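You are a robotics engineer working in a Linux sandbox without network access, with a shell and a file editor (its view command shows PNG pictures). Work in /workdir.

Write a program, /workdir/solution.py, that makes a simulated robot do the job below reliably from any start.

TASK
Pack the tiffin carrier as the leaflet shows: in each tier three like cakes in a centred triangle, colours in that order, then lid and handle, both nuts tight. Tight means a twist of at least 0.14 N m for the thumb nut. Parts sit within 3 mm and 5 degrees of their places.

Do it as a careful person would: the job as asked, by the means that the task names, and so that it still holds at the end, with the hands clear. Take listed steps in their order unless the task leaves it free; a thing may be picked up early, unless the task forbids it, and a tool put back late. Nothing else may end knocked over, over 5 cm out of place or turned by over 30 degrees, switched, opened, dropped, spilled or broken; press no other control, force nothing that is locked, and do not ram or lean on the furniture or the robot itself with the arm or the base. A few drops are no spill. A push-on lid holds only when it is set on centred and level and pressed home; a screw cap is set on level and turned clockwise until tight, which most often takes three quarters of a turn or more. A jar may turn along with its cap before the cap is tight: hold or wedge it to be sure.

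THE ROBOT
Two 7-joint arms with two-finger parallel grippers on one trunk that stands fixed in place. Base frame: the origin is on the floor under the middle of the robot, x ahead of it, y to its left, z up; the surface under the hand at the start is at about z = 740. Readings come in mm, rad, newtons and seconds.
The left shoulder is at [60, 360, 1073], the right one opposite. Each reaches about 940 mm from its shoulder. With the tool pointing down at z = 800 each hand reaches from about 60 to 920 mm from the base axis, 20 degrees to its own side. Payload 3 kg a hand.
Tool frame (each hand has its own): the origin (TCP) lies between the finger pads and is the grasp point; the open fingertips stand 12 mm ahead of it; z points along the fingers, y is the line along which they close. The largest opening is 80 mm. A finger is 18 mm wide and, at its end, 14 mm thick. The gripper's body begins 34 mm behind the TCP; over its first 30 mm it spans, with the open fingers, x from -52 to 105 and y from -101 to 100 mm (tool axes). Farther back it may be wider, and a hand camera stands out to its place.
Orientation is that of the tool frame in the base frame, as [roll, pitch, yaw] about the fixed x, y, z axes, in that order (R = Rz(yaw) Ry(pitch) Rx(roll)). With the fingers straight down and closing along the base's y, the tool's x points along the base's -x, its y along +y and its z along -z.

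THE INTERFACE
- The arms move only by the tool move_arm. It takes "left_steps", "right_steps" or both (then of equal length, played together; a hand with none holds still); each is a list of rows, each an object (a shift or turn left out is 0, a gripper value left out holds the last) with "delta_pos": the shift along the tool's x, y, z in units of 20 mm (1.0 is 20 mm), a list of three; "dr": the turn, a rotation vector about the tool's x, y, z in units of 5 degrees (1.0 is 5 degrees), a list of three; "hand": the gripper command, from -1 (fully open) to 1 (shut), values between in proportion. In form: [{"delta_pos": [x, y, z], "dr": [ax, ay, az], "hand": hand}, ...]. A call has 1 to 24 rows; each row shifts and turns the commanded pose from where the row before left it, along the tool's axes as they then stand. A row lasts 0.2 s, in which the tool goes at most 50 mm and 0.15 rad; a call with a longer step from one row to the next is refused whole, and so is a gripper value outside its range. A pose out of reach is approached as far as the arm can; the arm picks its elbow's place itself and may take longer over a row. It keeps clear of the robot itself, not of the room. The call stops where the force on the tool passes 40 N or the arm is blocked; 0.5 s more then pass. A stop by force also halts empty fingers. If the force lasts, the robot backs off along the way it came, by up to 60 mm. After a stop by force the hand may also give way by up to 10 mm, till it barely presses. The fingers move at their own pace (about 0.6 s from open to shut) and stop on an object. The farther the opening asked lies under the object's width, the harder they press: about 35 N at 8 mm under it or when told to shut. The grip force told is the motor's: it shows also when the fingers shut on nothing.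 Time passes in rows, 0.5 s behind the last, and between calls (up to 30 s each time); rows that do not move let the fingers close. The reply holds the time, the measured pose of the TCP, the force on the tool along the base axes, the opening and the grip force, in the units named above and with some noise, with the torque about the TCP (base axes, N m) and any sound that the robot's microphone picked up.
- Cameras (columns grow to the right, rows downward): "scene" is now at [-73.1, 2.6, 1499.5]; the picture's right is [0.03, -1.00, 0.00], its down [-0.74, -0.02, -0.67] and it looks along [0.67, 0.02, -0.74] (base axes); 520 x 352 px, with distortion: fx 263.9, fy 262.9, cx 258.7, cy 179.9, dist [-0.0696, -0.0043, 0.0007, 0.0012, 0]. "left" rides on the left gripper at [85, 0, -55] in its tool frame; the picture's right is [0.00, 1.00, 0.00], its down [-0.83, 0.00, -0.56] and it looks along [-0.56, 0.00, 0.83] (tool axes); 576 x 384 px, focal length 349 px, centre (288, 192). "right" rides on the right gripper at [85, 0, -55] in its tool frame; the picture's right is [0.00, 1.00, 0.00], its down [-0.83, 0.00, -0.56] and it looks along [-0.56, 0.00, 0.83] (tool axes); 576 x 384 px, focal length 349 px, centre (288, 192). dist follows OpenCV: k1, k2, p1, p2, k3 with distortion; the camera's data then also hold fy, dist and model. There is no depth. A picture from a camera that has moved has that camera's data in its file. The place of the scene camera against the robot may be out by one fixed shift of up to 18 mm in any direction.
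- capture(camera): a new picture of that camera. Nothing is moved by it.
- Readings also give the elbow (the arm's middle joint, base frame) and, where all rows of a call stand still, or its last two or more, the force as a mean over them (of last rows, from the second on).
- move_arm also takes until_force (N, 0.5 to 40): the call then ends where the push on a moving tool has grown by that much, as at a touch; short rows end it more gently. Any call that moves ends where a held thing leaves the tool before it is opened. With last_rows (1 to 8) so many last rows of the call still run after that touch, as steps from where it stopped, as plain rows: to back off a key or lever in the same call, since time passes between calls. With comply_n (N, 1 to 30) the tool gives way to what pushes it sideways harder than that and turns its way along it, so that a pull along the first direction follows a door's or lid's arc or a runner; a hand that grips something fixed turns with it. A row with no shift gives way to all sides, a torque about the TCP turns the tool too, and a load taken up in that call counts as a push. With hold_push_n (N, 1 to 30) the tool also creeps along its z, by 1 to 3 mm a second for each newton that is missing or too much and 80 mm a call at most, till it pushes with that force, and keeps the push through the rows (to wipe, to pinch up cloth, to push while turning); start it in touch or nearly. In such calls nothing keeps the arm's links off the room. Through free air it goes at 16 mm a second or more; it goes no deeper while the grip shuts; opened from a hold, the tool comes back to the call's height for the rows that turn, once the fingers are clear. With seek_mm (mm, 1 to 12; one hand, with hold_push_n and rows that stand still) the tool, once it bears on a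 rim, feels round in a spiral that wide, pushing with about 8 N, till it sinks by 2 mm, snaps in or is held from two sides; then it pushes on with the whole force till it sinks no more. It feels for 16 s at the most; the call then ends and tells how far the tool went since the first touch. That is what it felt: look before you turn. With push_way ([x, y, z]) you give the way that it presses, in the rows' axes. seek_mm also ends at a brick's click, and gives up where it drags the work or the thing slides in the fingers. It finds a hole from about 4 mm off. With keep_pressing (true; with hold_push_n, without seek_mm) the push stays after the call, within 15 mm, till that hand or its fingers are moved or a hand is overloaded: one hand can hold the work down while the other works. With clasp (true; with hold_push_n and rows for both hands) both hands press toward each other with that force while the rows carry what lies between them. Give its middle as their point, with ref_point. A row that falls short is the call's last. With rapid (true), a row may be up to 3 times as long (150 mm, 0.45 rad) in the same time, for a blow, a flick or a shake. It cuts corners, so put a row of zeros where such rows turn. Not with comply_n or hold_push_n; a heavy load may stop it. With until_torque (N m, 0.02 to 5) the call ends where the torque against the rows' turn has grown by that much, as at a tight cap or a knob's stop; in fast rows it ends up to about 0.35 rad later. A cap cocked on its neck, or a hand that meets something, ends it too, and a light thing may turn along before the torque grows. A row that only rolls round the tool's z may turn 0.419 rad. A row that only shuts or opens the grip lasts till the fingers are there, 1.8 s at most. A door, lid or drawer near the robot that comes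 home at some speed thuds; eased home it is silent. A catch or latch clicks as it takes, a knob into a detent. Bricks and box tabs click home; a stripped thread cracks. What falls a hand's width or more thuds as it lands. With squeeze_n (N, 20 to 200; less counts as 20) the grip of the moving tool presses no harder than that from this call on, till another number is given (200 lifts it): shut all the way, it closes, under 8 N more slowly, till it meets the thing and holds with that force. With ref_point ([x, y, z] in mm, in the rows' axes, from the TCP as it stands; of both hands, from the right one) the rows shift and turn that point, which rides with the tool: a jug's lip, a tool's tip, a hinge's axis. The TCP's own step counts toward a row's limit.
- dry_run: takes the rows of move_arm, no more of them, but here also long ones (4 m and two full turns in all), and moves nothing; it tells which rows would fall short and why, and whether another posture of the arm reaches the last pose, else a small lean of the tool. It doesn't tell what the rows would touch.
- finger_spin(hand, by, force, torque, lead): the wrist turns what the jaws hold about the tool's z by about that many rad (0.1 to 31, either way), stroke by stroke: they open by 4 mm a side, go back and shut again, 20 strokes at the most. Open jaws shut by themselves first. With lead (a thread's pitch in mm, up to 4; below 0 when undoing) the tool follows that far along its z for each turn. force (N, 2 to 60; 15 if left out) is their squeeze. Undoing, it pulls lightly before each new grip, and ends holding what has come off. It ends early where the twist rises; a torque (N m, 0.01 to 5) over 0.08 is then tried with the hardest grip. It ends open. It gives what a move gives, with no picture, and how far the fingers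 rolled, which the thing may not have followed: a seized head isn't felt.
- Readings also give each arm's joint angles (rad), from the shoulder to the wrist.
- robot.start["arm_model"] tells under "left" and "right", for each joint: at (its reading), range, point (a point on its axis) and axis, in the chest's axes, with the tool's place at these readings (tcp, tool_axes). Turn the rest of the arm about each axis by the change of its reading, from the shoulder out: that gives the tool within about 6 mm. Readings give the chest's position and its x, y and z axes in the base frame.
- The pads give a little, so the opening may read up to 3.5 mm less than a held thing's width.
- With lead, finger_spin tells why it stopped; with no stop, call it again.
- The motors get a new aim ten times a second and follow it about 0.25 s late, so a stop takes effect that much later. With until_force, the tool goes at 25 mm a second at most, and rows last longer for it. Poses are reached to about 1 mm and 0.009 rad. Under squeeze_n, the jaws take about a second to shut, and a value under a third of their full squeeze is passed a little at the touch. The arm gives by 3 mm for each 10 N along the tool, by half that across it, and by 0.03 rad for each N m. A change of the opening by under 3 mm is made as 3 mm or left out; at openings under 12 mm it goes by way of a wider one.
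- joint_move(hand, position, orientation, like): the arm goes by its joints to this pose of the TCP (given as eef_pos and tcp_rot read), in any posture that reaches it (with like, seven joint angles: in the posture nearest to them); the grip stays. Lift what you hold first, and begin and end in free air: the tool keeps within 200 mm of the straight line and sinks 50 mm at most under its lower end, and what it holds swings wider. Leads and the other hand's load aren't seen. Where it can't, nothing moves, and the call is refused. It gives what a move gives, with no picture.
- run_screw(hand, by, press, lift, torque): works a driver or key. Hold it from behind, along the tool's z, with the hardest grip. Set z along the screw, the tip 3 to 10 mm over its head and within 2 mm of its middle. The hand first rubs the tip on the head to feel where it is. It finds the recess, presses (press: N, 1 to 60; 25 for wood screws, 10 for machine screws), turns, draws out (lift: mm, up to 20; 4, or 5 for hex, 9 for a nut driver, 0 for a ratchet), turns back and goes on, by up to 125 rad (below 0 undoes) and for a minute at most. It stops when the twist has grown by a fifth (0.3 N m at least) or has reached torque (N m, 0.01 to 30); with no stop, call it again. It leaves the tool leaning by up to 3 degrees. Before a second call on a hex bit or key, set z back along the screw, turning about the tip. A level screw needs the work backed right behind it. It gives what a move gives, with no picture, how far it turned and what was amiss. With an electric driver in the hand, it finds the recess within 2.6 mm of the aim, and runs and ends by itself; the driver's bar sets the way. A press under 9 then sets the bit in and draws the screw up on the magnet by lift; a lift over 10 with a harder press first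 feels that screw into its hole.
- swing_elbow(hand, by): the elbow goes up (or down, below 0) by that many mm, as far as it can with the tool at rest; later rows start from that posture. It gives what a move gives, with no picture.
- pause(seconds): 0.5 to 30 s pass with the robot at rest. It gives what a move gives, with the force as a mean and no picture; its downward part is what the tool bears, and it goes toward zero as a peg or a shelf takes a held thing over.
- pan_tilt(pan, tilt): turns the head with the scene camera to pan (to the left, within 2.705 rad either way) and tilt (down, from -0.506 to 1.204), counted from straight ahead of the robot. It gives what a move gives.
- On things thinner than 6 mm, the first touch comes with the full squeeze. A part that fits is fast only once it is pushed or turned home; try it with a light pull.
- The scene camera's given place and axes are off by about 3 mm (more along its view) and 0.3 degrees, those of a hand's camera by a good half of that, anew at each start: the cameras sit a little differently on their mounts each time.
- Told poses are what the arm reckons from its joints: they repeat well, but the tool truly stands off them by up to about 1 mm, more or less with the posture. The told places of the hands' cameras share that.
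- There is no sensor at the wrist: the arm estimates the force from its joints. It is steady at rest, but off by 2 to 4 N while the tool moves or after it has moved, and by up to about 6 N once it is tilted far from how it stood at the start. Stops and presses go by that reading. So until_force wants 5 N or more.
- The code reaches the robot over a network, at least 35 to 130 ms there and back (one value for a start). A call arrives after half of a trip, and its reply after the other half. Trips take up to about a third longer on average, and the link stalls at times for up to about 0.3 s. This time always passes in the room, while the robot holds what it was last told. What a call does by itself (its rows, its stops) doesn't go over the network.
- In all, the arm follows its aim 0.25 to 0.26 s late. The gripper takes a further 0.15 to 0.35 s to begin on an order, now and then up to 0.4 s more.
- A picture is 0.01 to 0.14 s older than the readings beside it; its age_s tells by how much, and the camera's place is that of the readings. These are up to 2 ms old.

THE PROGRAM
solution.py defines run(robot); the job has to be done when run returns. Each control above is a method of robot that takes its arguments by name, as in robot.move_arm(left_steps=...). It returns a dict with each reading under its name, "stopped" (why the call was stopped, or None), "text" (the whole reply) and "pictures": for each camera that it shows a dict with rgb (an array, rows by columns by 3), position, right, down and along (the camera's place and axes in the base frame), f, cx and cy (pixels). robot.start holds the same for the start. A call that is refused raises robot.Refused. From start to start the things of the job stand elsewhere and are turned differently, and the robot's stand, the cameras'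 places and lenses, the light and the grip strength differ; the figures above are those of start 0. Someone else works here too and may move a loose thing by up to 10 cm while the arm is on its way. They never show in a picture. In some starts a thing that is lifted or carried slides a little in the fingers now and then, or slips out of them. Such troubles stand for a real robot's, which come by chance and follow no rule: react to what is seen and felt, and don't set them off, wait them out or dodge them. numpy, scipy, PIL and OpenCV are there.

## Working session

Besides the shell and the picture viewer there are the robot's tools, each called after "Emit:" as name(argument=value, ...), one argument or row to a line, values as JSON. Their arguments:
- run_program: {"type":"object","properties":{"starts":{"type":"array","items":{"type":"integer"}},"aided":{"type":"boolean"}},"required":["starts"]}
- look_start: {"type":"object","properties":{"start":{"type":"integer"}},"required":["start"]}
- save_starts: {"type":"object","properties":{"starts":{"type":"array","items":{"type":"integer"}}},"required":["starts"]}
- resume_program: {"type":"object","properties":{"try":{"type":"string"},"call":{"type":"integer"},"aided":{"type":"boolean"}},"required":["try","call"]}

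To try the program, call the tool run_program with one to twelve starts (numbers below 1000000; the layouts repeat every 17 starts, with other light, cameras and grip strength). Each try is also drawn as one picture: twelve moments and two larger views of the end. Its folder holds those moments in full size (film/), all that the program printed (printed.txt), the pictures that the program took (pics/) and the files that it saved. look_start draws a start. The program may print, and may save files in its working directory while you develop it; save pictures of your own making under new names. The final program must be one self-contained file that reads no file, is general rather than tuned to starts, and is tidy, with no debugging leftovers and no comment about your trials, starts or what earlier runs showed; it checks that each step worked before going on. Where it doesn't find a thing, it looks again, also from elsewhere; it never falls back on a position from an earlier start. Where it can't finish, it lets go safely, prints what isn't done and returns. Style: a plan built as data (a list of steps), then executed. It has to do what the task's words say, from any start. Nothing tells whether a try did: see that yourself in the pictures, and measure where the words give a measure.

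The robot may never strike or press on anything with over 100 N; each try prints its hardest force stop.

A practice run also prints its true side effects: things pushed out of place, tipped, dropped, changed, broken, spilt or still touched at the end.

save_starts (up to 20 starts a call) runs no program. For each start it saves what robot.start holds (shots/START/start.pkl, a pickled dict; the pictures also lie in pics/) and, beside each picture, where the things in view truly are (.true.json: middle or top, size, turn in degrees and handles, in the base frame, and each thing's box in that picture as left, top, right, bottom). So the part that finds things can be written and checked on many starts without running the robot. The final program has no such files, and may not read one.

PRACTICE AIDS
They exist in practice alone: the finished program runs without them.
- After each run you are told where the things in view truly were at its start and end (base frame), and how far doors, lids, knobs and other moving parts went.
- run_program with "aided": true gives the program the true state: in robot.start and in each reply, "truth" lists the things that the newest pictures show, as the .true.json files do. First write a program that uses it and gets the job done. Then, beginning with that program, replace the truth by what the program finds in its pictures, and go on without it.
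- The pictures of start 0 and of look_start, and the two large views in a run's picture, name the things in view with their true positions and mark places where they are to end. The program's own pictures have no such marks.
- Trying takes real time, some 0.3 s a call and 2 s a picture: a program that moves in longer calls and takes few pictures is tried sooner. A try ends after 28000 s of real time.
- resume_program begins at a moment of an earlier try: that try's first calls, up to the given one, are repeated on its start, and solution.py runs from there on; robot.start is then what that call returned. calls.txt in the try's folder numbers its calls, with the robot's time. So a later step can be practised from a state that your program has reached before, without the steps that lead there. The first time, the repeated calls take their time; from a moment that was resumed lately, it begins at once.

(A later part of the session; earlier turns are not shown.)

```bash
cd /workdir; mkdir -p dev; cat > dev/base0.py <<'EOF'
import numpy as np, cv2, pickle, math
from scipy.spatial.transform import Rotation as Rot

def Rdown(yaw_deg=0.0, pitch_deg=0.0):
    """fingers down, camera looking along heading yaw; pitch>0 leans the fingers towards the heading"""
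    return (Rot.from_euler('z', yaw_deg, degrees=True) * Rot.from_euler('y', -pitch_deg, degrees=True)).as_matrix() @ np.diag([-1., 1, -1])

class Bot:
    def __init__(s, robot):
        s.r = robot; s.last = robot.start; s.shots = []
    def pose(s, h):
        return np.array(s.last[h + '_eef_pos'], float), Rot.from_euler('xyz', s.last[h + '_tcp_rot']).as_matrix()
    def rows(s, p0, R0, p1, R1, step=40, ang=0.13):
        rv = Rot.from_matrix(R0.T @ R1).as_rotvec()
        n = max(1, int(math.ceil(max(np.linalg.norm(p1 - p0) / step, np.linalg.norm(rv) / ang))))
        out = []; R = R0
        for i in range(n):
            out.append({'delta_pos': (R.T @ (p1 - p0) / n / 20).tolist(), 'dr': (np.degrees(rv) / n / 5).tolist()})
            R = R @ Rot.from_rotvec(rv / n).as_matrix()
        return out
    def go(s, h, p, R=None, hand=None, step=40, ang=0.13, **kw):
        p0, R0 = s.pose(h)
        if R is None: R = R0
        rows = s.rows(p0, R0, np.array(p, float), R, step, ang)
        if hand is not None: rows[0]['hand'] = hand
        for i in range(0, len(rows), 24):
            s.last = s.r.move_arm(**{h + '_steps': rows[i:i + 24]}, **kw)
            if s.last['stopped']: print('STOP', s.last['stopped']); break
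        q, Q = s.pose(h)
        print(h, 'go', np.round(p, 1), 'got', q, 'rot err', np.round(np.degrees(Rot.from_matrix(R.T @ Q).as_rotvec()), 2), 'F', s.last[h + '_contact_force'], 'gap', s.last[h + '_finger_gap'], 't', s.last['time'], list(s.last.get('pictures', {}) or {}))
        return s.last
    def cap(s, c, tag=''):
        r = s.r.capture(camera=c)
        s.shots.append((tag, c, r))
        return r['pictures'][c]
    def look(s, h, target, dist, yaw=0, pitch=0):
        R = Rdown(yaw, pitch)
        al = R @ np.array([-0.5617, 0, 0.8274])
        p = np.array(target, float) - al * dist - R @ np.array([85., 0, -55])
        s.go(h, p, R)
        return s.cap(h)
    def save(s):
        pickle.dump(s.shots, open('shots.pkl', 'wb'))
EOF
cat dev/base0.py > solution.py; cat >> solution.py <<'EOF'

def run(robot):
    b = Bot(robot)
    print(robot.start.get('truth'))
    b.go('right', [450, -400, 1100], Rdown(0))
    b.look('left', [960, 0, 870], 420, 0, 30)
    b.look('left', [960, 90, 920], 230, 0, 30)
    b.look('left', [960, -80, 920], 230, 0, 30)
    b.go('left', [500, 100, 1100], Rdown(0))
    b.look('left', [643, 101, 830], 330, 0, 0)
    b.look('left', [643, 101, 830], 330, 0, 30)
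    b.look('left', [643, 191, 900], 170, 0, 30)
    b.go('left', [500, 300, 1050], Rdown(0))
    b.look('left', [695, 310, 770], 220, 0, 0)
    b.look('left', [695, 310, 770], 250, 0, -34)
    b.look('left', [493, 315, 760], 220, 0, 0)
    b.go('left', [400, 100, 1050], Rdown(0))
    b.look('left', [503, 95, 760], 220, 0, 0)
    b.go('left', [500, 350, 1050], Rdown(0))
    b.look('left', [859, 350, 747], 170, 0, 0)
    b.go('left', [500, 400, 1100], Rdown(0))
    b.look('right', [415, -170, 750], 170, 0, 0)
    b.go('right', [500, -280, 1000], Rdown(0))
    b.look('right', [740, -290, 750], 190, 0, 0)
    b.go('right', [450, -400, 1100], Rdown(0))
    r = b.cap('scene')
    print(b.shots[-1][2]['text'])
    print(b.shots[-1][2].keys())
    b.save()
EOF
```

```text
(no output)
```

Emit:
run_program(
  starts=[0],
  aided=true,
)

```text
start 0: the program ran to its end; ended at 51 s after 35 calls; force stops 0; side effects: none; picture: runs/003_start0/film.png
truly, at the start (base frame, mm): tiffin frame middle [643.0, 101.0, 830.0], turned -92.0 degrees; tiffin tier middle [695.0, 310.0, 763.0], turned -78.0 degrees; ang ku cake middle [422.0, 40.0, 751.0], turned -162.0 degrees; ang ku cake middle [785.0, -260.0, 751.0], turned -114.0 degrees; ang ku cake middle [414.0, -215.0, 751.0], turned -58.0 degrees; tiffin tier middle [718.0, -113.0, 763.0], turned -94.0 degrees; pandan cup cake middle [573.0, -229.0, 757.0], turned -112.0 degrees; pandan cup cake middle [417.0, -132.0, 751.0], turned 4.0 degrees; pandan cup cake middle [685.0, -339.0, 751.0], turned 87.0 degrees; tiffin tier middle [828.0, 552.0, 763.0], turned -171.0 degrees; apam cake middle [416.0, 145.0, 753.0], turned 149.0 degrees; apam cake middle [717.0, -273.0, 753.0], turned 84.0 degrees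; apam cake middle [537.0, -60.0, 759.0], turned -111.0 degrees; tiffin lid middle [493.0, 315.0, 755.0], turned -117.0 degrees; tiffin handle middle [503.0, 95.0, 762.0], turned -110.0 degrees; thumb nut middle [859.0, 350.0, 747.0], turned 42.0 degrees
truly, at the end (base frame, mm): tiffin frame middle [643.0, 101.0, 830.0], turned -92.0 degrees; tiffin tier middle [695.0, 310.0, 763.0], turned -78.0 degrees; ang ku cake middle [422.0, 40.0, 751.0], turned -162.0 degrees; ang ku cake middle [785.0, -260.0, 751.0], turned -114.0 degrees; ang ku cake middle [414.0, -215.0, 751.0], turned -58.0 degrees; tiffin tier middle [718.0, -113.0, 763.0], turned -94.0 degrees; pandan cup cake middle [573.0, -229.0, 757.0], turned -112.0 degrees; pandan cup cake middle [417.0, -132.0, 751.0], turned 4.0 degrees; pandan cup cake middle [685.0, -339.0, 751.0], turned 87.0 degrees; tiffin tier middle [828.0, 552.0, 763.0], turned -171.0 degrees; apam cake middle [416.0, 145.0, 753.0], turned 149.0 degrees; apam cake middle [717.0, -273.0, 753.0], turned 84.0 degrees; apam cake middle [537.0, -60.0, 759.0], turned -111.0 degrees; tiffin lid middle [493.0, 315.0, 755.0], turned -117.0 degrees; tiffin handle middle [503.0, 95.0, 762.0], turned -110.0 degrees; thumb nut middle [859.0, 350.0, 747.0], turned 42.0 degrees
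03] F [1.0, 0.0, -0.1] gap 79.9 t 2.1 []
left go [ 683.1    0.  1047.9] got [ 683.8    1.4 1047.8] rot err [0.07 0.21 0.08] F [1.1, -2.2, 0.0] gap 79.9 t 5.5 []
left go [ 854.1   90.  1015.1] got [ 853.2   89.2 1016.5] rot err [-0.05 -0.31  0.08] F [0.9, -0.7, -0.1] gap 79.9 t 8.1 []
left go [ 854.1  -80.  1015.1] got [ 852.7  -32.4 1014.4] rot err [-0.14 -0.02 -0.08] F [2.1, -1.3, -0.5] gap 79.9 t 10.7 []
left go [ 500  100 1100] got [ 501.    98.6 1099.8] rot err [ 0.32 -0.23 -0.21] F [0.6, -1.3, 1.4] gap 79.9 t 14.6 []
left go [ 542.6  101.  1048. ] got [ 541.3  102.1 1048.8] rot err [-0.09  0.29  0.32] F [-0.4, -0.5, 0.5] gap 79.9 t 16.4 []
left go [447.1 101.  968.6] got [447.2 100.6 968.6] rot err [-0.22 -0.08 -0.23] F [0.8, -2.0, -0.4] gap 79.9 t 18.1 []
left go [591.1 191.  968.9] got [590.9 190.7 968.4] rot err [ 0.01 -0.02  0.38] F [-0.2, -1.2, 0.3] gap 79.9 t 19.8 []
left go [ 500  300 1050] got [ 500.7  299.5 1049.6] rot err [ 0.09  0.17 -0.09] F [0.3, -1.5, 1.3] gap 79.9 t 22.4 []
left go [656.4 310.  897. ] got [657.  309.5 897. ] rot err [ 0.09 -0.17 -0.09] F [0.3, -0.6, 0.0] gap 79.9 t 24.6 []
left go [734.  310.  926.9] got [732.4 310.2 925.7] rot err [ 0.1  -0.94 -0.02] F [-0.9, -1.0, 1.0] gap 79.9 t 26.6 []
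left go [454.4 315.  887. ] got [453.4 316.2 887.9] rot err [-0.09 -0.11 -0.09] F [-0.3, 0.8, 0.2] gap 79.9 t 29.3 []
left go [ 400  100 1050] got [ 400.2   99.2 1050.9] rot err [0.02 0.17 0.21] F [0.3, -1.6, 0.1] gap 79.9 t 31.5 []
left go [464.4  95.  887. ] got [464.3  95.4 886.4] rot err [0.21 0.29 0.32] F [0.8, -1.1, 1.9] gap 79.9 t 33.1 []
left go [ 500  350 1050] got [ 498.3  350.3 1051.1] rot err [-0.09 -0.23 -0.32] F [-0.1, -0.9, 3.2] gap 79.9 t 35.6 []
left go [848.5 350.  832.7] got [848.2 350.2 833.9] rot err [-0.09 -0.11 -0.32] F [0.4, -0.4, 1.5] gap 79.9 t 38.4 []
left go [ 500  400 1100] got [ 500.4  401.5 1098.8] rot err [-0.32 -0.    0.21] F [0.6, -0.6, 1.3] gap 79.9 t 41.7 []
right go [ 404.5 -170.   835.7] got [ 404.4 -169.8  835.6] rot err [-0.09  0.17  0.21] F [0.5, -0.8, 0.9] gap 79.9 t 44.1 []
right go [ 500 -280 1000] got [ 500.8 -280.8 1000.4] rot err [ 0.03  0.11 -0.03] F [0.7, -0.2, 0.2] gap 79.9 t 46.1 []
right go [ 718.3 -290.   852.2] got [ 718.3 -288.9  853.5] rot err [0.21 0.23 0.02] F [1.4, -0.3, 0.2] gap 79.9 t 48.1 []
right go [ 450 -400 1100] got [ 448.2 -400.9 1097.4] rot err [ 0.09 -0.4   0.03] F [0.9, 0.9, 0.3] gap 79.9 t 51.0 []
taken
dict_keys(['stopped', 'text', 'taken', 'truth', 'pictures'])
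```

```bash
cd /workdir; ls runs/003_start0 runs/003_start0/pics; cat runs/003_start0/calls.txt | cut -c1-200 | head -12; python3 -c "
import pickle,cv2,numpy as np
sh=pickle.load(open('runs/003_start0/shots.pkl','rb'))
for i,(t,c,r) in enumerate(sh):
    p=r['pictures'][c]
    cv2.imwrite(f'tmp/a{i}.png',cv2.resize(p['rgb'][...,::-1],None,fx=2,fy=2,interpolation=cv2.INTER_CUBIC))
def f(i,rot=True):
    im=cv2.imread(f'tmp/a{i}.png')
    return im[::-1,::-1] if rot else im
cv2.imwrite('tmp/leaf.png',np.vstack([f(0),f(1)]))
cv2.imwrite('tmp/leaf2.png',f(2))
"
```

```text
runs/003_start0:
calls.txt
film
film.png
pics
printed.txt
shots.pkl
solution.py

runs/003_start0/pics:
000_left.json
000_left.png
000_right.json
000_right.png
000_scene.json
000_scene.png
004_left.json
004_left.png
006_left.json
006_left.png
009_left.json
009_left.png
013_left.json
013_left.png
015_left.json
015_left.png
017_left.json
017_left.png
021_left.json
021_left.png
023_left.json
023_left.png
026_left.json
026_left.png
029_left.json
029_left.png
033_left.json
033_left.png
037_right.json
037_right.png
041_right.json
041_right.png
043_scene.json
043_scene.png
1 2.1 s move_arm
2 5.5 s move_arm
3 5.6 s capture
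4 8.1 s move_arm
5 8.2 s capture
6 10.7 s move_arm
7 10.8 s capture
8 14.6 s move_arm
9 16.4 s move_arm
10 16.5 s capture
11 18.1 s move_arm
12 18.2 s capture
```

View /workdir/tmp/leaf.png

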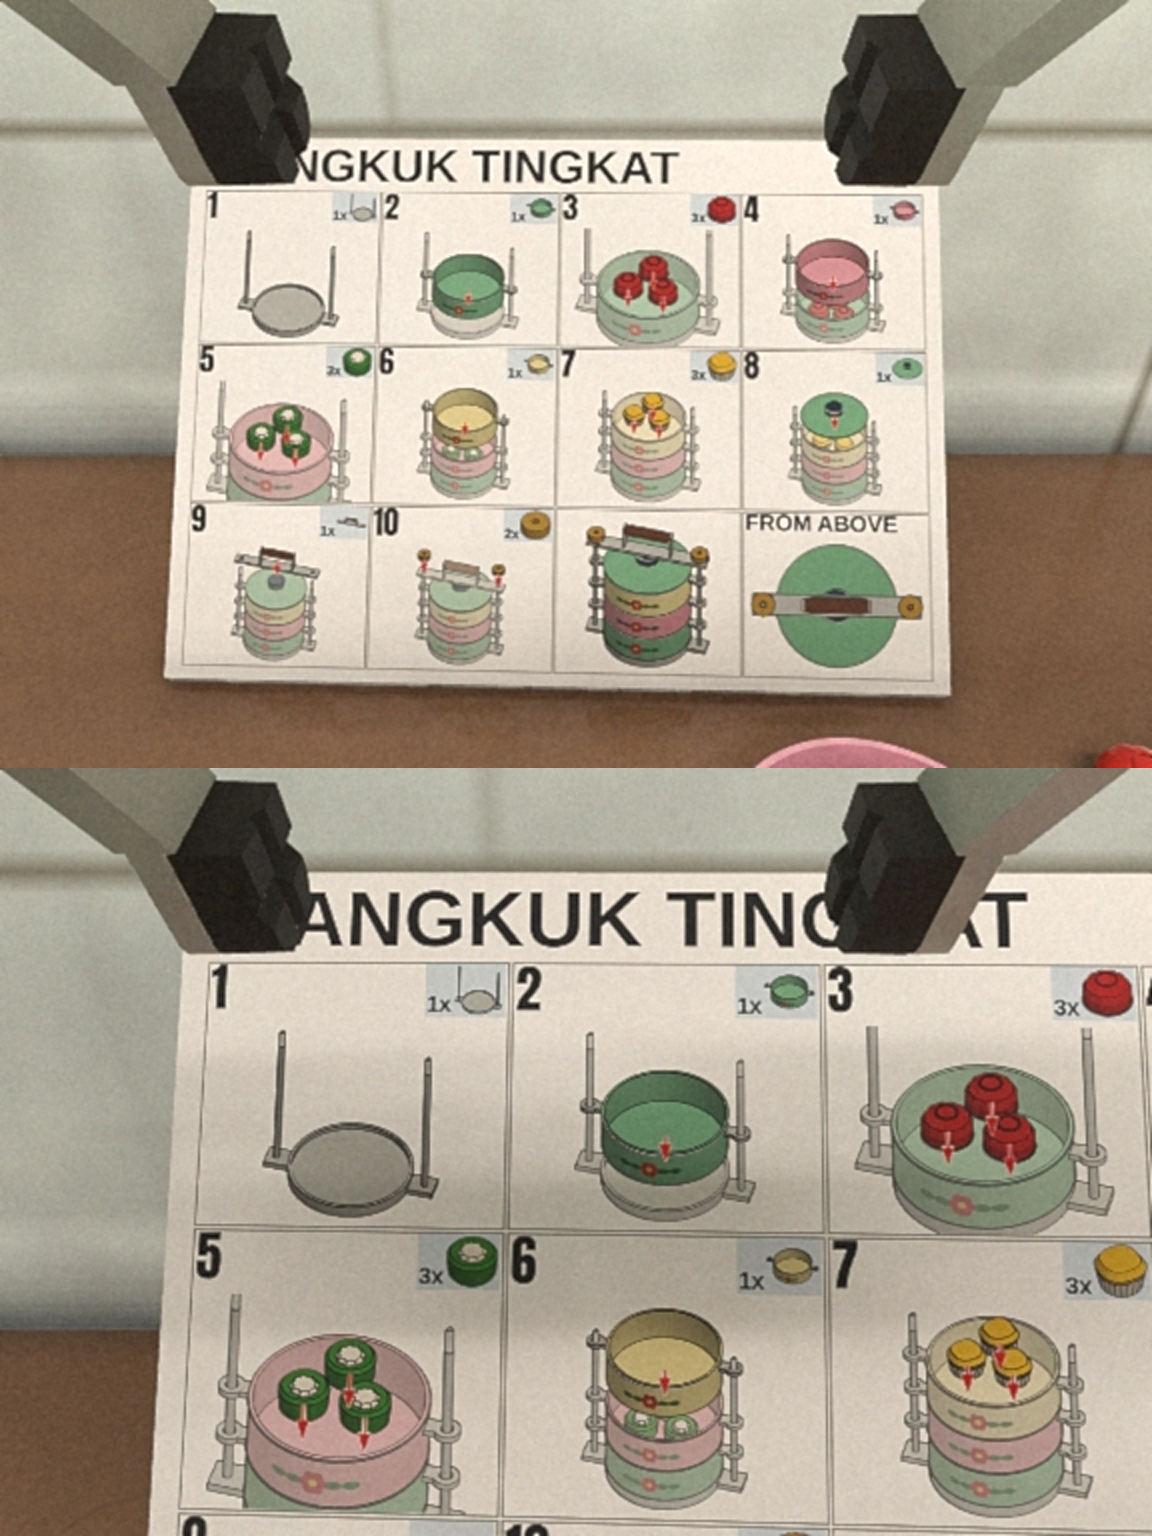

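View /workdir/tmp/leaf2.png

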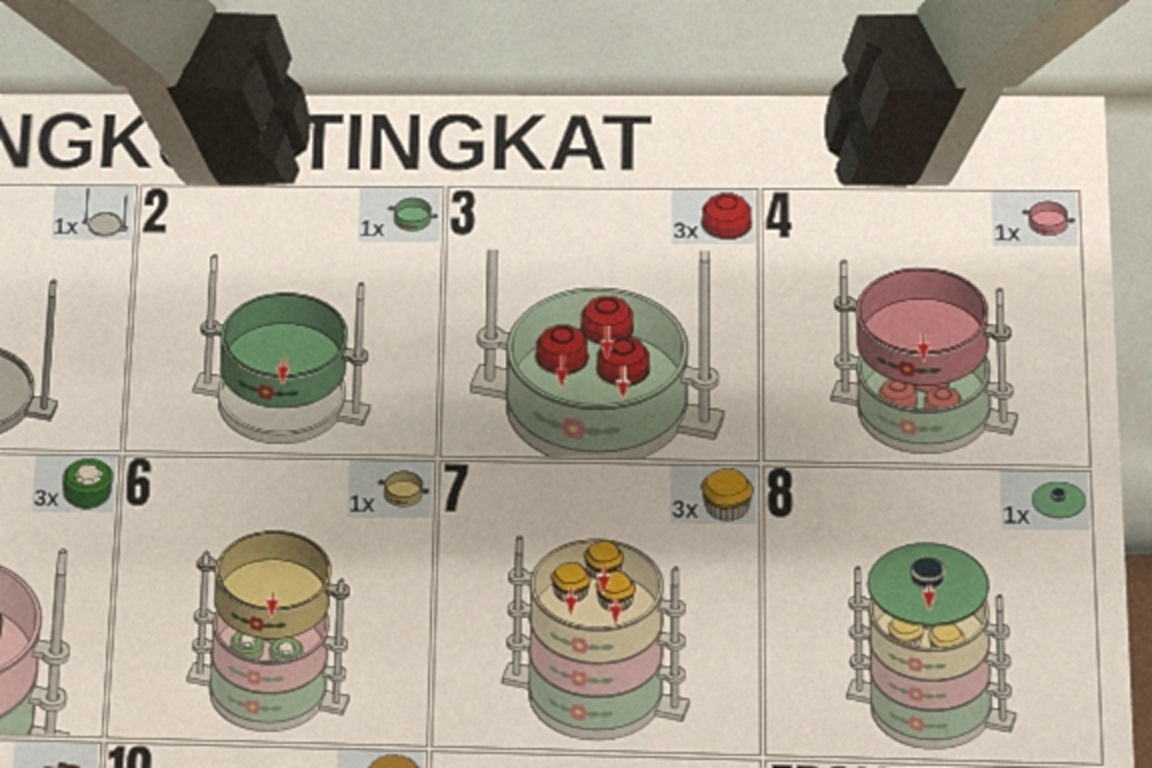

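```bash
cd /workdir; python3 -c "
import cv2,numpy as np
def f(i):
    im=cv2.imread(f'tmp/a{i}.png')
    return cv2.resize(im[::-1,::-1],(864,576),interpolation=cv2.INTER_AREA)
cv2.imwrite('tmp/p1.png',np.vstack([np.hstack([f(3),f(4)]),np.hstack([f(5),f(6)])]))
cv2.imwrite('tmp/p2.png',np.vstack([np.hstack([f(7),f(8)]),np.hstack([f(9),f(10)]),np.hstack([f(11),f(12)])]))
"
```

```text
(no output)
```

View /workdir/tmp/p1.png

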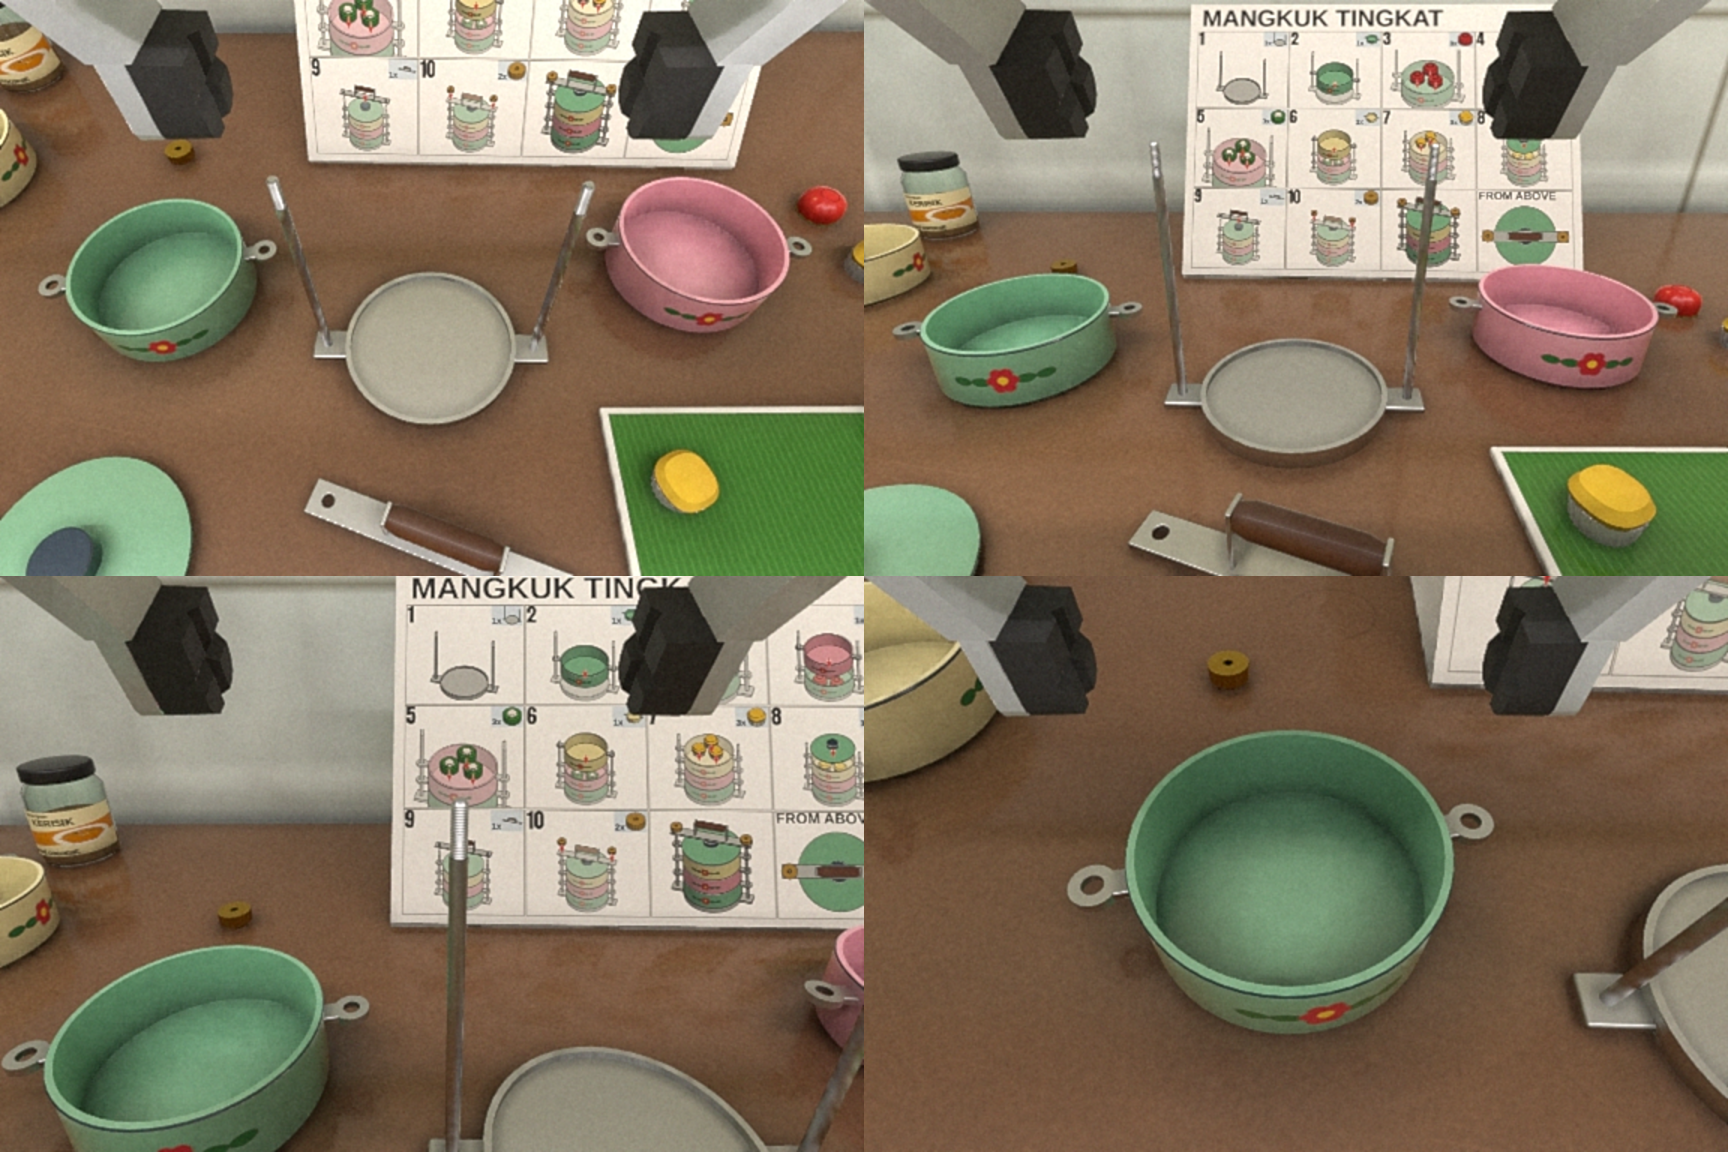

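View /workdir/tmp/p2.png

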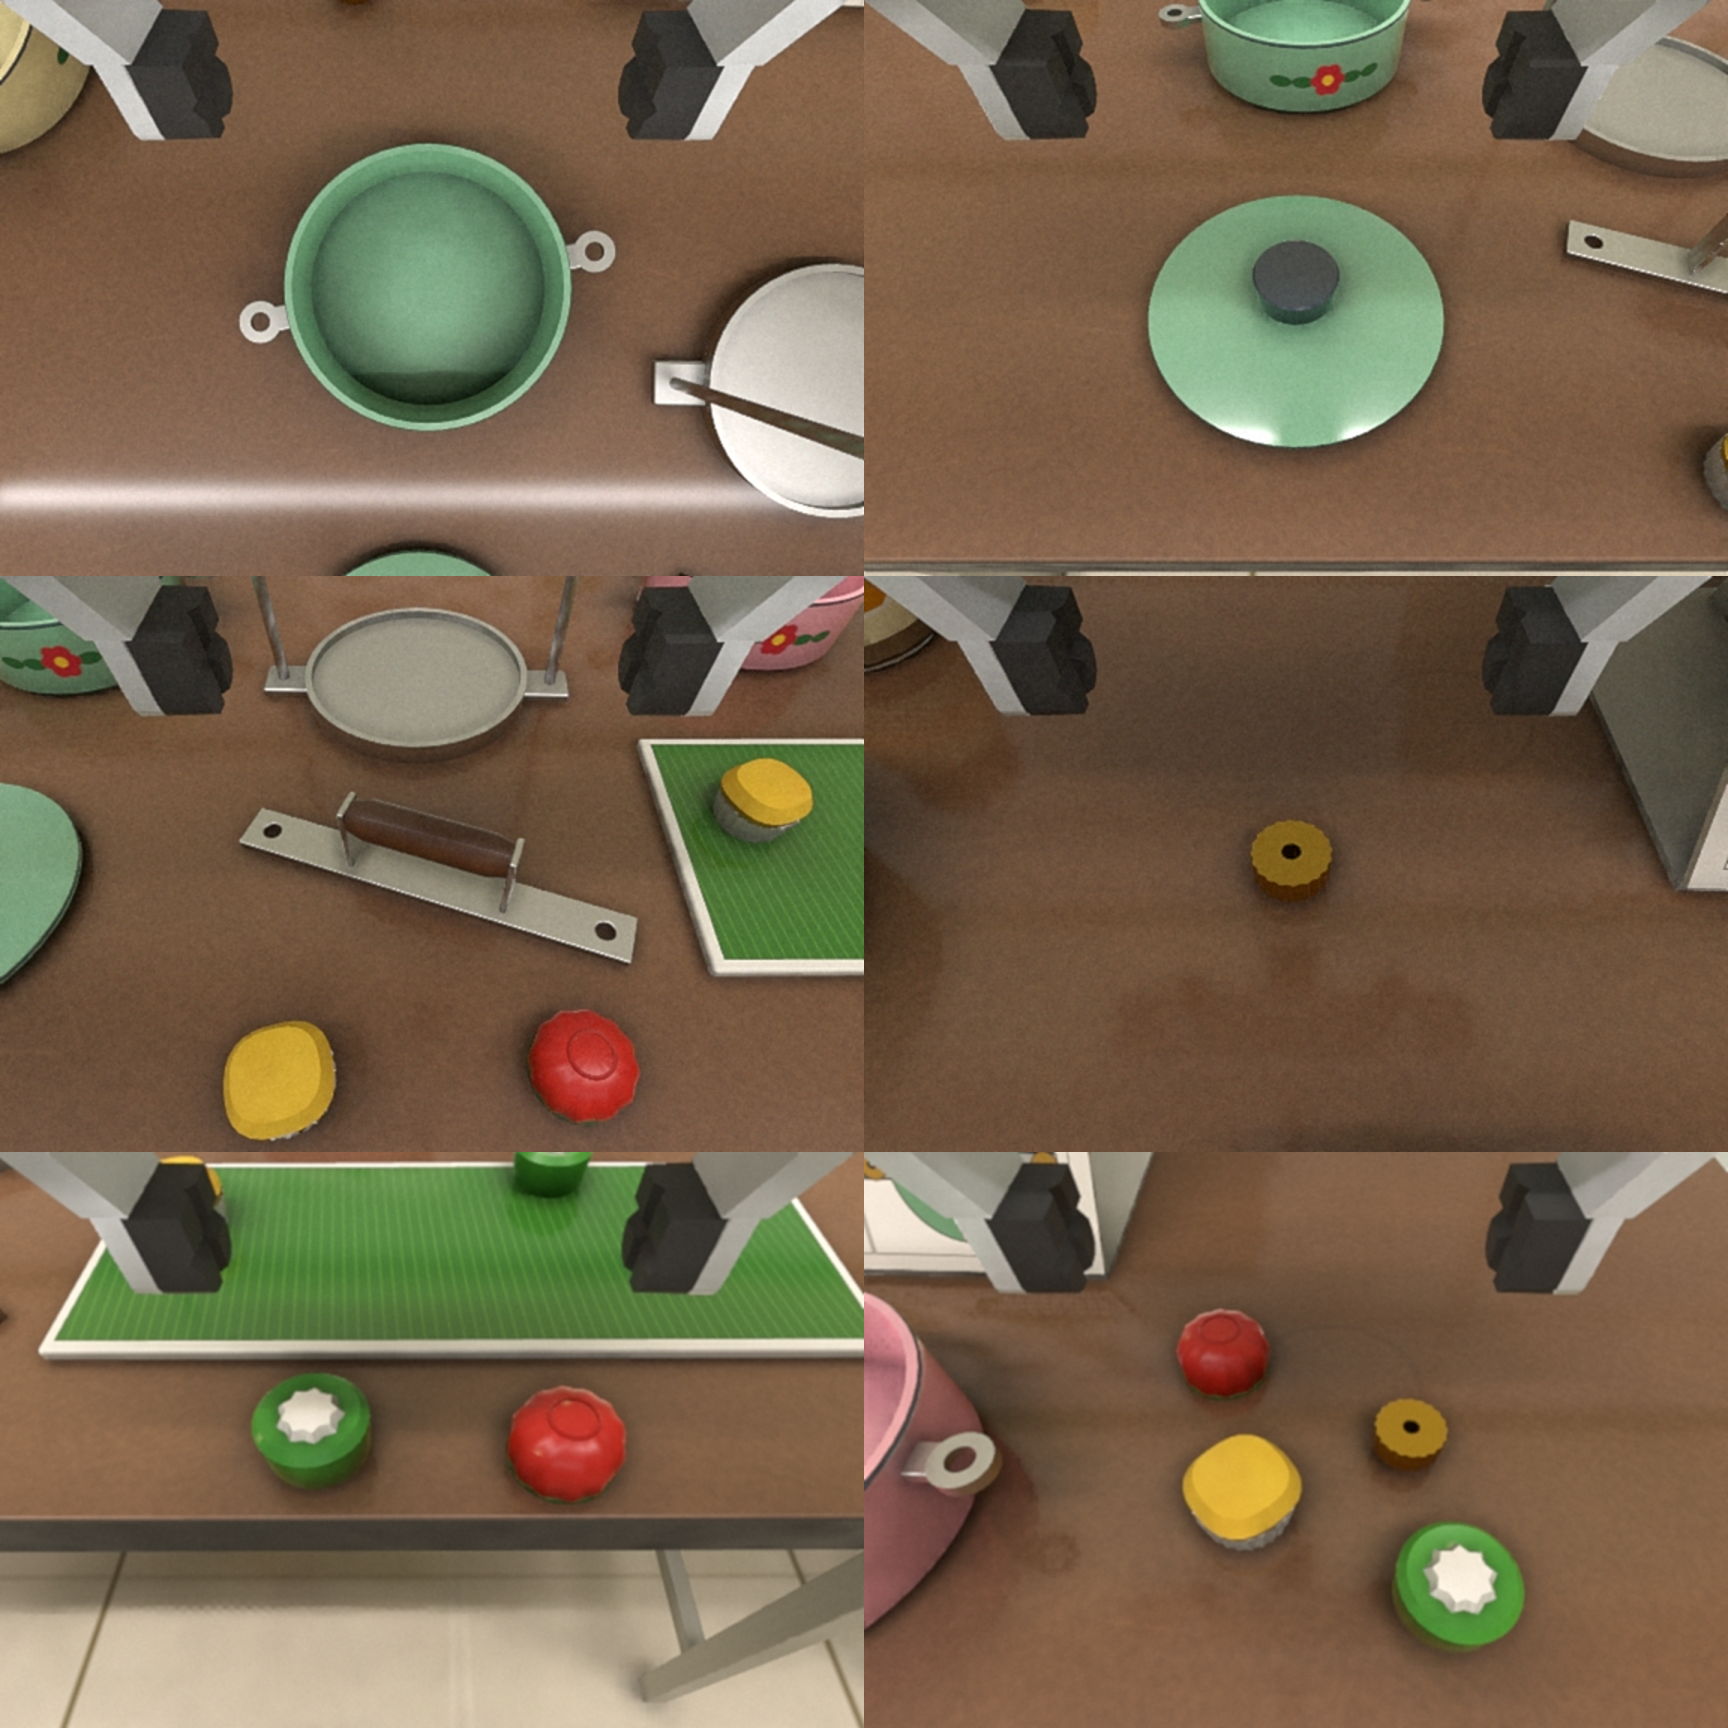

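View /workdir/runs/003_start0/film.png

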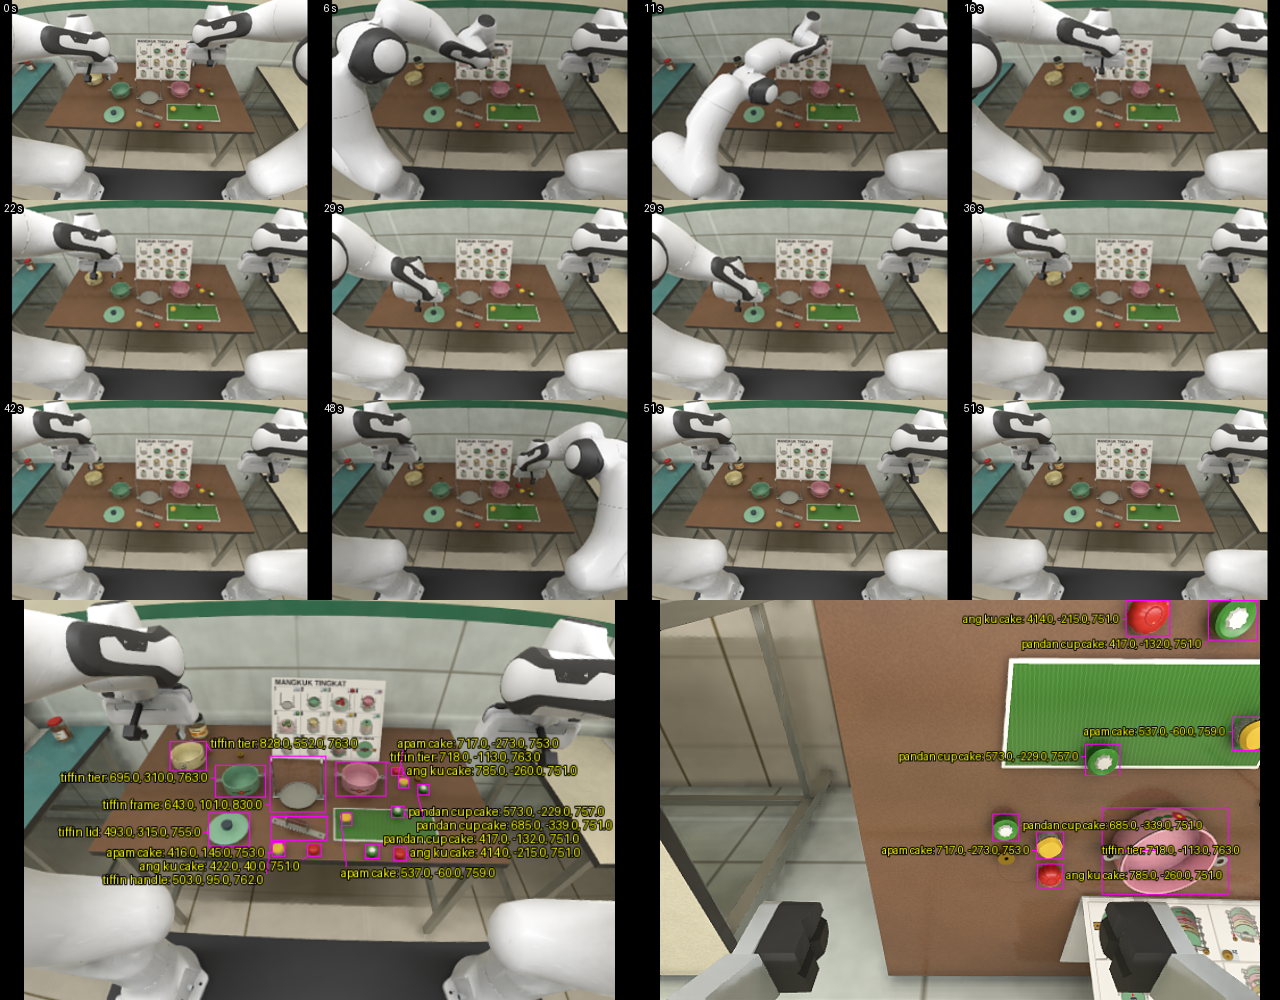

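```bash
cd /workdir; cat dev/base0.py > solution.py; cat >> solution.py <<'EOF'

def run(robot):
    b = Bot(robot)
    b.go('right', [450, -400, 1100], Rdown(0))
    b.go('left', [550, 150, 1000], Rdown(0))
    print(b.last['text'])
    def show(tag):
        p, R = b.pose('left')
        print(tag, p, np.round(np.degrees(Rot.from_matrix(Rdown(0).T @ R).as_rotvec()), 2), b.last['left_contact_force'], b.last['time'], b.last['left_joint angles'])
    for k in range(2):
        b.last = robot.move_arm(left_steps=[{}, {}]); show('still')
    for ax in range(3):
        for sg in (1, 1, 1, 1, -1, -1, -1, -1):
            d = [0, 0, 0]; d[ax] = sg * 0.4 / 20
            b.last = robot.move_arm(left_steps=[{'delta_pos': d}]); show('ax%d %d' % (ax, sg))
    for sg in (1, 1, 1, 1, -1, -1, -1, -1):
        b.last = robot.move_arm(left_steps=[{'dr': [0, 0, sg * 0.2 / 5]}]); show('rz %d' % sg)
    for k in range(6):
        b.go('left', [560, 160, 990], Rdown(0))
    for k in range(6):
        b.go('left', [560, 160, 900], Rdown(0), step=10)
    b.go('left', [560, 160, 1100], Rdown(0))
    r = robot.dry_run(left_steps=[{'delta_pos': [-20, 0, 0]}])
    print(r)
    r = robot.dry_run(left_steps=[{'delta_pos': [-2, 0, 0]}])
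    print(r)
    # hand shape
    b.go('left', [560, 100, 1050], Rdown(0))
    b.cap('left', 'pose')
    b.look('right', [560, 100, 1100], 330, 90, 56)
    b.look('right', [560, 100, 1100], 330, 70, 56)
    for yaw in (-45, -90):
        b.go('left', [560, 100, 1050], Rdown(yaw))
        b.cap('right')
    b.look('right', [560, 100, 1100], 330, 90, 56)
    b.look('right', [560, 100, 1100], 330, 90, 80)
    b.go('left', [560, 100, 1050], Rdown(-90), hand=1)
    b.go('left', [560, 100, 1050], Rdown(-90), hand=1)
    b.cap('right')
    b.go('right', [450, -400, 1100], Rdown(0))
    b.go('left', [560, 100, 1100], Rdown(0), hand=-1)
    b.cap('scene')
    b.look('left', [900, 0, 870], 420, 0, 30)
    b.look('left', [900, 0, 900], 300, 0, 35)
    b.save()
EOF
```

```text
(no output)
```

Emit:
run_program(
  starts=[16],
  aided=true,
)

```text
start 16: the program ran to its end; ended at 67 s after 75 calls; force stops 0; side effects: none; picture: runs/004_start16/film.png
truly, at the start (base frame, mm): tiffin frame middle [602.0, 39.0, 830.0], turned -86.0 degrees; tiffin tier middle [655.0, 278.0, 763.0], turned -113.0 degrees; ang ku cake middle [737.0, -30.0, 751.0], turned -54.0 degrees; ang ku cake middle [518.0, -226.0, 757.0], turned 19.0 degrees; ang ku cake middle [545.0, -499.0, 751.0], turned -48.0 degrees; tiffin tier middle [685.0, -176.0, 763.0], turned 104.0 degrees; pandan cup cake middle [537.0, -290.0, 757.0], turned 164.0 degrees; pandan cup cake middle [612.0, -407.0, 751.0], turned 73.0 degrees; pandan cup cake middle [474.0, -79.0, 757.0], turned 119.0 degrees; tiffin tier middle [435.0, 445.0, 763.0], turned 15.0 degrees; apam cake middle [398.0, -397.0, 757.0], turned 41.0 degrees; apam cake middle [376.0, -63.0, 753.0], turned -58.0 degrees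; apam cake middle [656.0, -332.0, 753.0], turned 41.0 degrees; tiffin lid middle [474.0, 246.0, 755.0], turned -88.0 degrees; tiffin handle middle [445.0, 67.0, 762.0], turned 50.0 degrees; thumb nut middle [813.0, 286.0, 747.0], turned -99.0 degrees
truly, at the end (base frame, mm): tiffin frame middle [602.0, 39.0, 830.0], turned -86.0 degrees; tiffin tier middle [655.0, 278.0, 763.0], turned -113.0 degrees; ang ku cake middle [737.0, -30.0, 751.0], turned -54.0 degrees; ang ku cake middle [518.0, -226.0, 757.0], turned 19.0 degrees; ang ku cake middle [545.0, -499.0, 751.0], turned -48.0 degrees; tiffin tier middle [685.0, -176.0, 763.0], turned 104.0 degrees; pandan cup cake middle [537.0, -290.0, 757.0], turned 164.0 degrees; pandan cup cake middle [612.0, -407.0, 751.0], turned 73.0 degrees; pandan cup cake middle [474.0, -79.0, 757.0], turned 119.0 degrees; tiffin tier middle [435.0, 445.0, 763.0], turned 15.0 degrees; apam cake middle [398.0, -397.0, 757.0], turned 41.0 degrees; apam cake middle [376.0, -63.0, 753.0], turned -58.0 degrees; apam cake middle [656.0, -332.0, 753.0], turned 41.0 degrees; tiffin lid middle [474.0, 246.0, 755.0], turned -88.0 degrees; tiffin handle middle [445.0, 67.0, 762.0], turned 50.0 degrees; thumb nut middle [590.0, -350.0, 747.0], turned 0.0 degrees
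 15.0, 'tilt': 0, 'foot_top_z': [740.0, 787.0]}, {'name': 'apam cake', 'centre': [398.0, -397.0, 757.0], 'size': [37.0, 37.0, 26.0], 'yaw': 41.0, 'tilt': 16, 'foot_top_z': [737.0, 776.0]}, {'name': 'apam cake', 'centre': [376.0, -63.0, 753.0], 'size': [37.0, 37.0, 26.0], 'yaw': -58.0, 'tilt': 0, 'foot_top_z': [740.0, 766.0]}, {'name': 'apam cake', 'centre': [656.0, -332.0, 753.0], 'size': [37.0, 37.0, 26.0], 'yaw': 41.0, 'tilt': 0, 'foot_top_z': [740.0, 766.0]}, {'name': 'tiffin lid', 'centre': [474.0, 246.0, 755.0], 'size': [130.0, 130.0, 30.0], 'yaw': -88.0, 'tilt': 0, 'foot_top_z': [740.0, 770.0]}, {'name': 'tiffin handle', 'centre': [445.0, 67.0, 762.0], 'size': [182.0, 22.0, 44.0], 'yaw': 50.0, 'tilt': 0, 'foot_top_z': [740.0, 784.0]}, {'name': 'thumb nut', 'centre': [813.0, 286.0, 747.0], 'size': [27.0, 25.0, 14.0], 'yaw': -99.0, 'tilt': 0, 'foot_top_z': [740.0, 754.0]}], 'pictures': {}}
left go [ 560  100 1050] got [ 560.3   99.3 1049.1] rot err [ 0.21 -0.11 -0.09] F [-1.4, 0.3, 0.5] gap 80.1 t 43.0 []
right go [ 560.  -136.9 1138.7] got [ 561.  -136.  1138.2] rot err [-0.31  0.08  0.01] F [-0.1, 1.6, 0.1] gap 80.1 t 46.4 []
right go [ 479.  -122.6 1138.7] got [ 478.5 -123.1 1137.9] rot err [ 0.34 -0.15  0.29] F [-0.8, 2.5, -0.3] gap 80.1 t 47.7 []
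left go [ 560  100 1050] got [ 560.1   99.7 1050.6] rot err [-0.03  0.23  0.3 ] F [0.4, 0.7, 2.6] gap 80.1 t 49.7 []
left go [ 560  100 1050] got [ 560.4  100.1 1050.1] rot err [-0.21 -0.11  0.22] F [2.0, 0.1, 2.2] gap 80.1 t 51.8 []
right go [ 560.  -136.9 1138.7] got [ 559.7 -137.5 1139.3] rot err [ 0.01  0.08 -0.06] F [-0.3, 2.8, 0.0] gap 80.1 t 53.1 []
right go [ 560.  -132.2 1039. ] got [ 560.8 -132.4 1038.9] rot err [ 0.11 -0.21 -0.07] F [0.4, 2.1, 0.4] gap 80.1 t 54.7 []
left go [ 560  100 1050] got [ 559.9   99.9 1050.2] rot err [-0.21 -0.11 -0.01] F [1.5, -0.2, 1.9] gap 0.0 t 56.0 []
left go [ 560  100 1050] got [ 559.8   99.8 1050.2] rot err [ 0.32  0.4  -0.01] F [1.5, -0.5, 2.2] gap 0.0 t 56.8 []
right go [ 450 -400 1100] got [ 449.6 -400.1 1100.3] rot err [0.43 0.12 0.38] F [-0.9, 3.0, -0.2] gap 80.1 t 60.6 []
left go [ 560  100 1100] got [ 560.5   99.7 1099.4] rot err [ 0.21 -0.17 -0.43] F [-0.4, -1.7, 2.7] gap 80.1 t 63.8 []
left go [ 623.1    0.  1047.9] got [6.2240e+02 8.0000e-01 1.0479e+03] rot err [ 0.02  0.21 -0.02] F [1.2, 0.4, 2.4] gap 80.1 t 65.4 []
left go [ 720.8    0.  1010.4] got [ 7.2010e+02 -7.0000e-01  1.0108e+03] rot err [0.08 0.11 0.4 ] F [0.6, -1.2, 3.0] gap 80.1 t 66.7 []
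```

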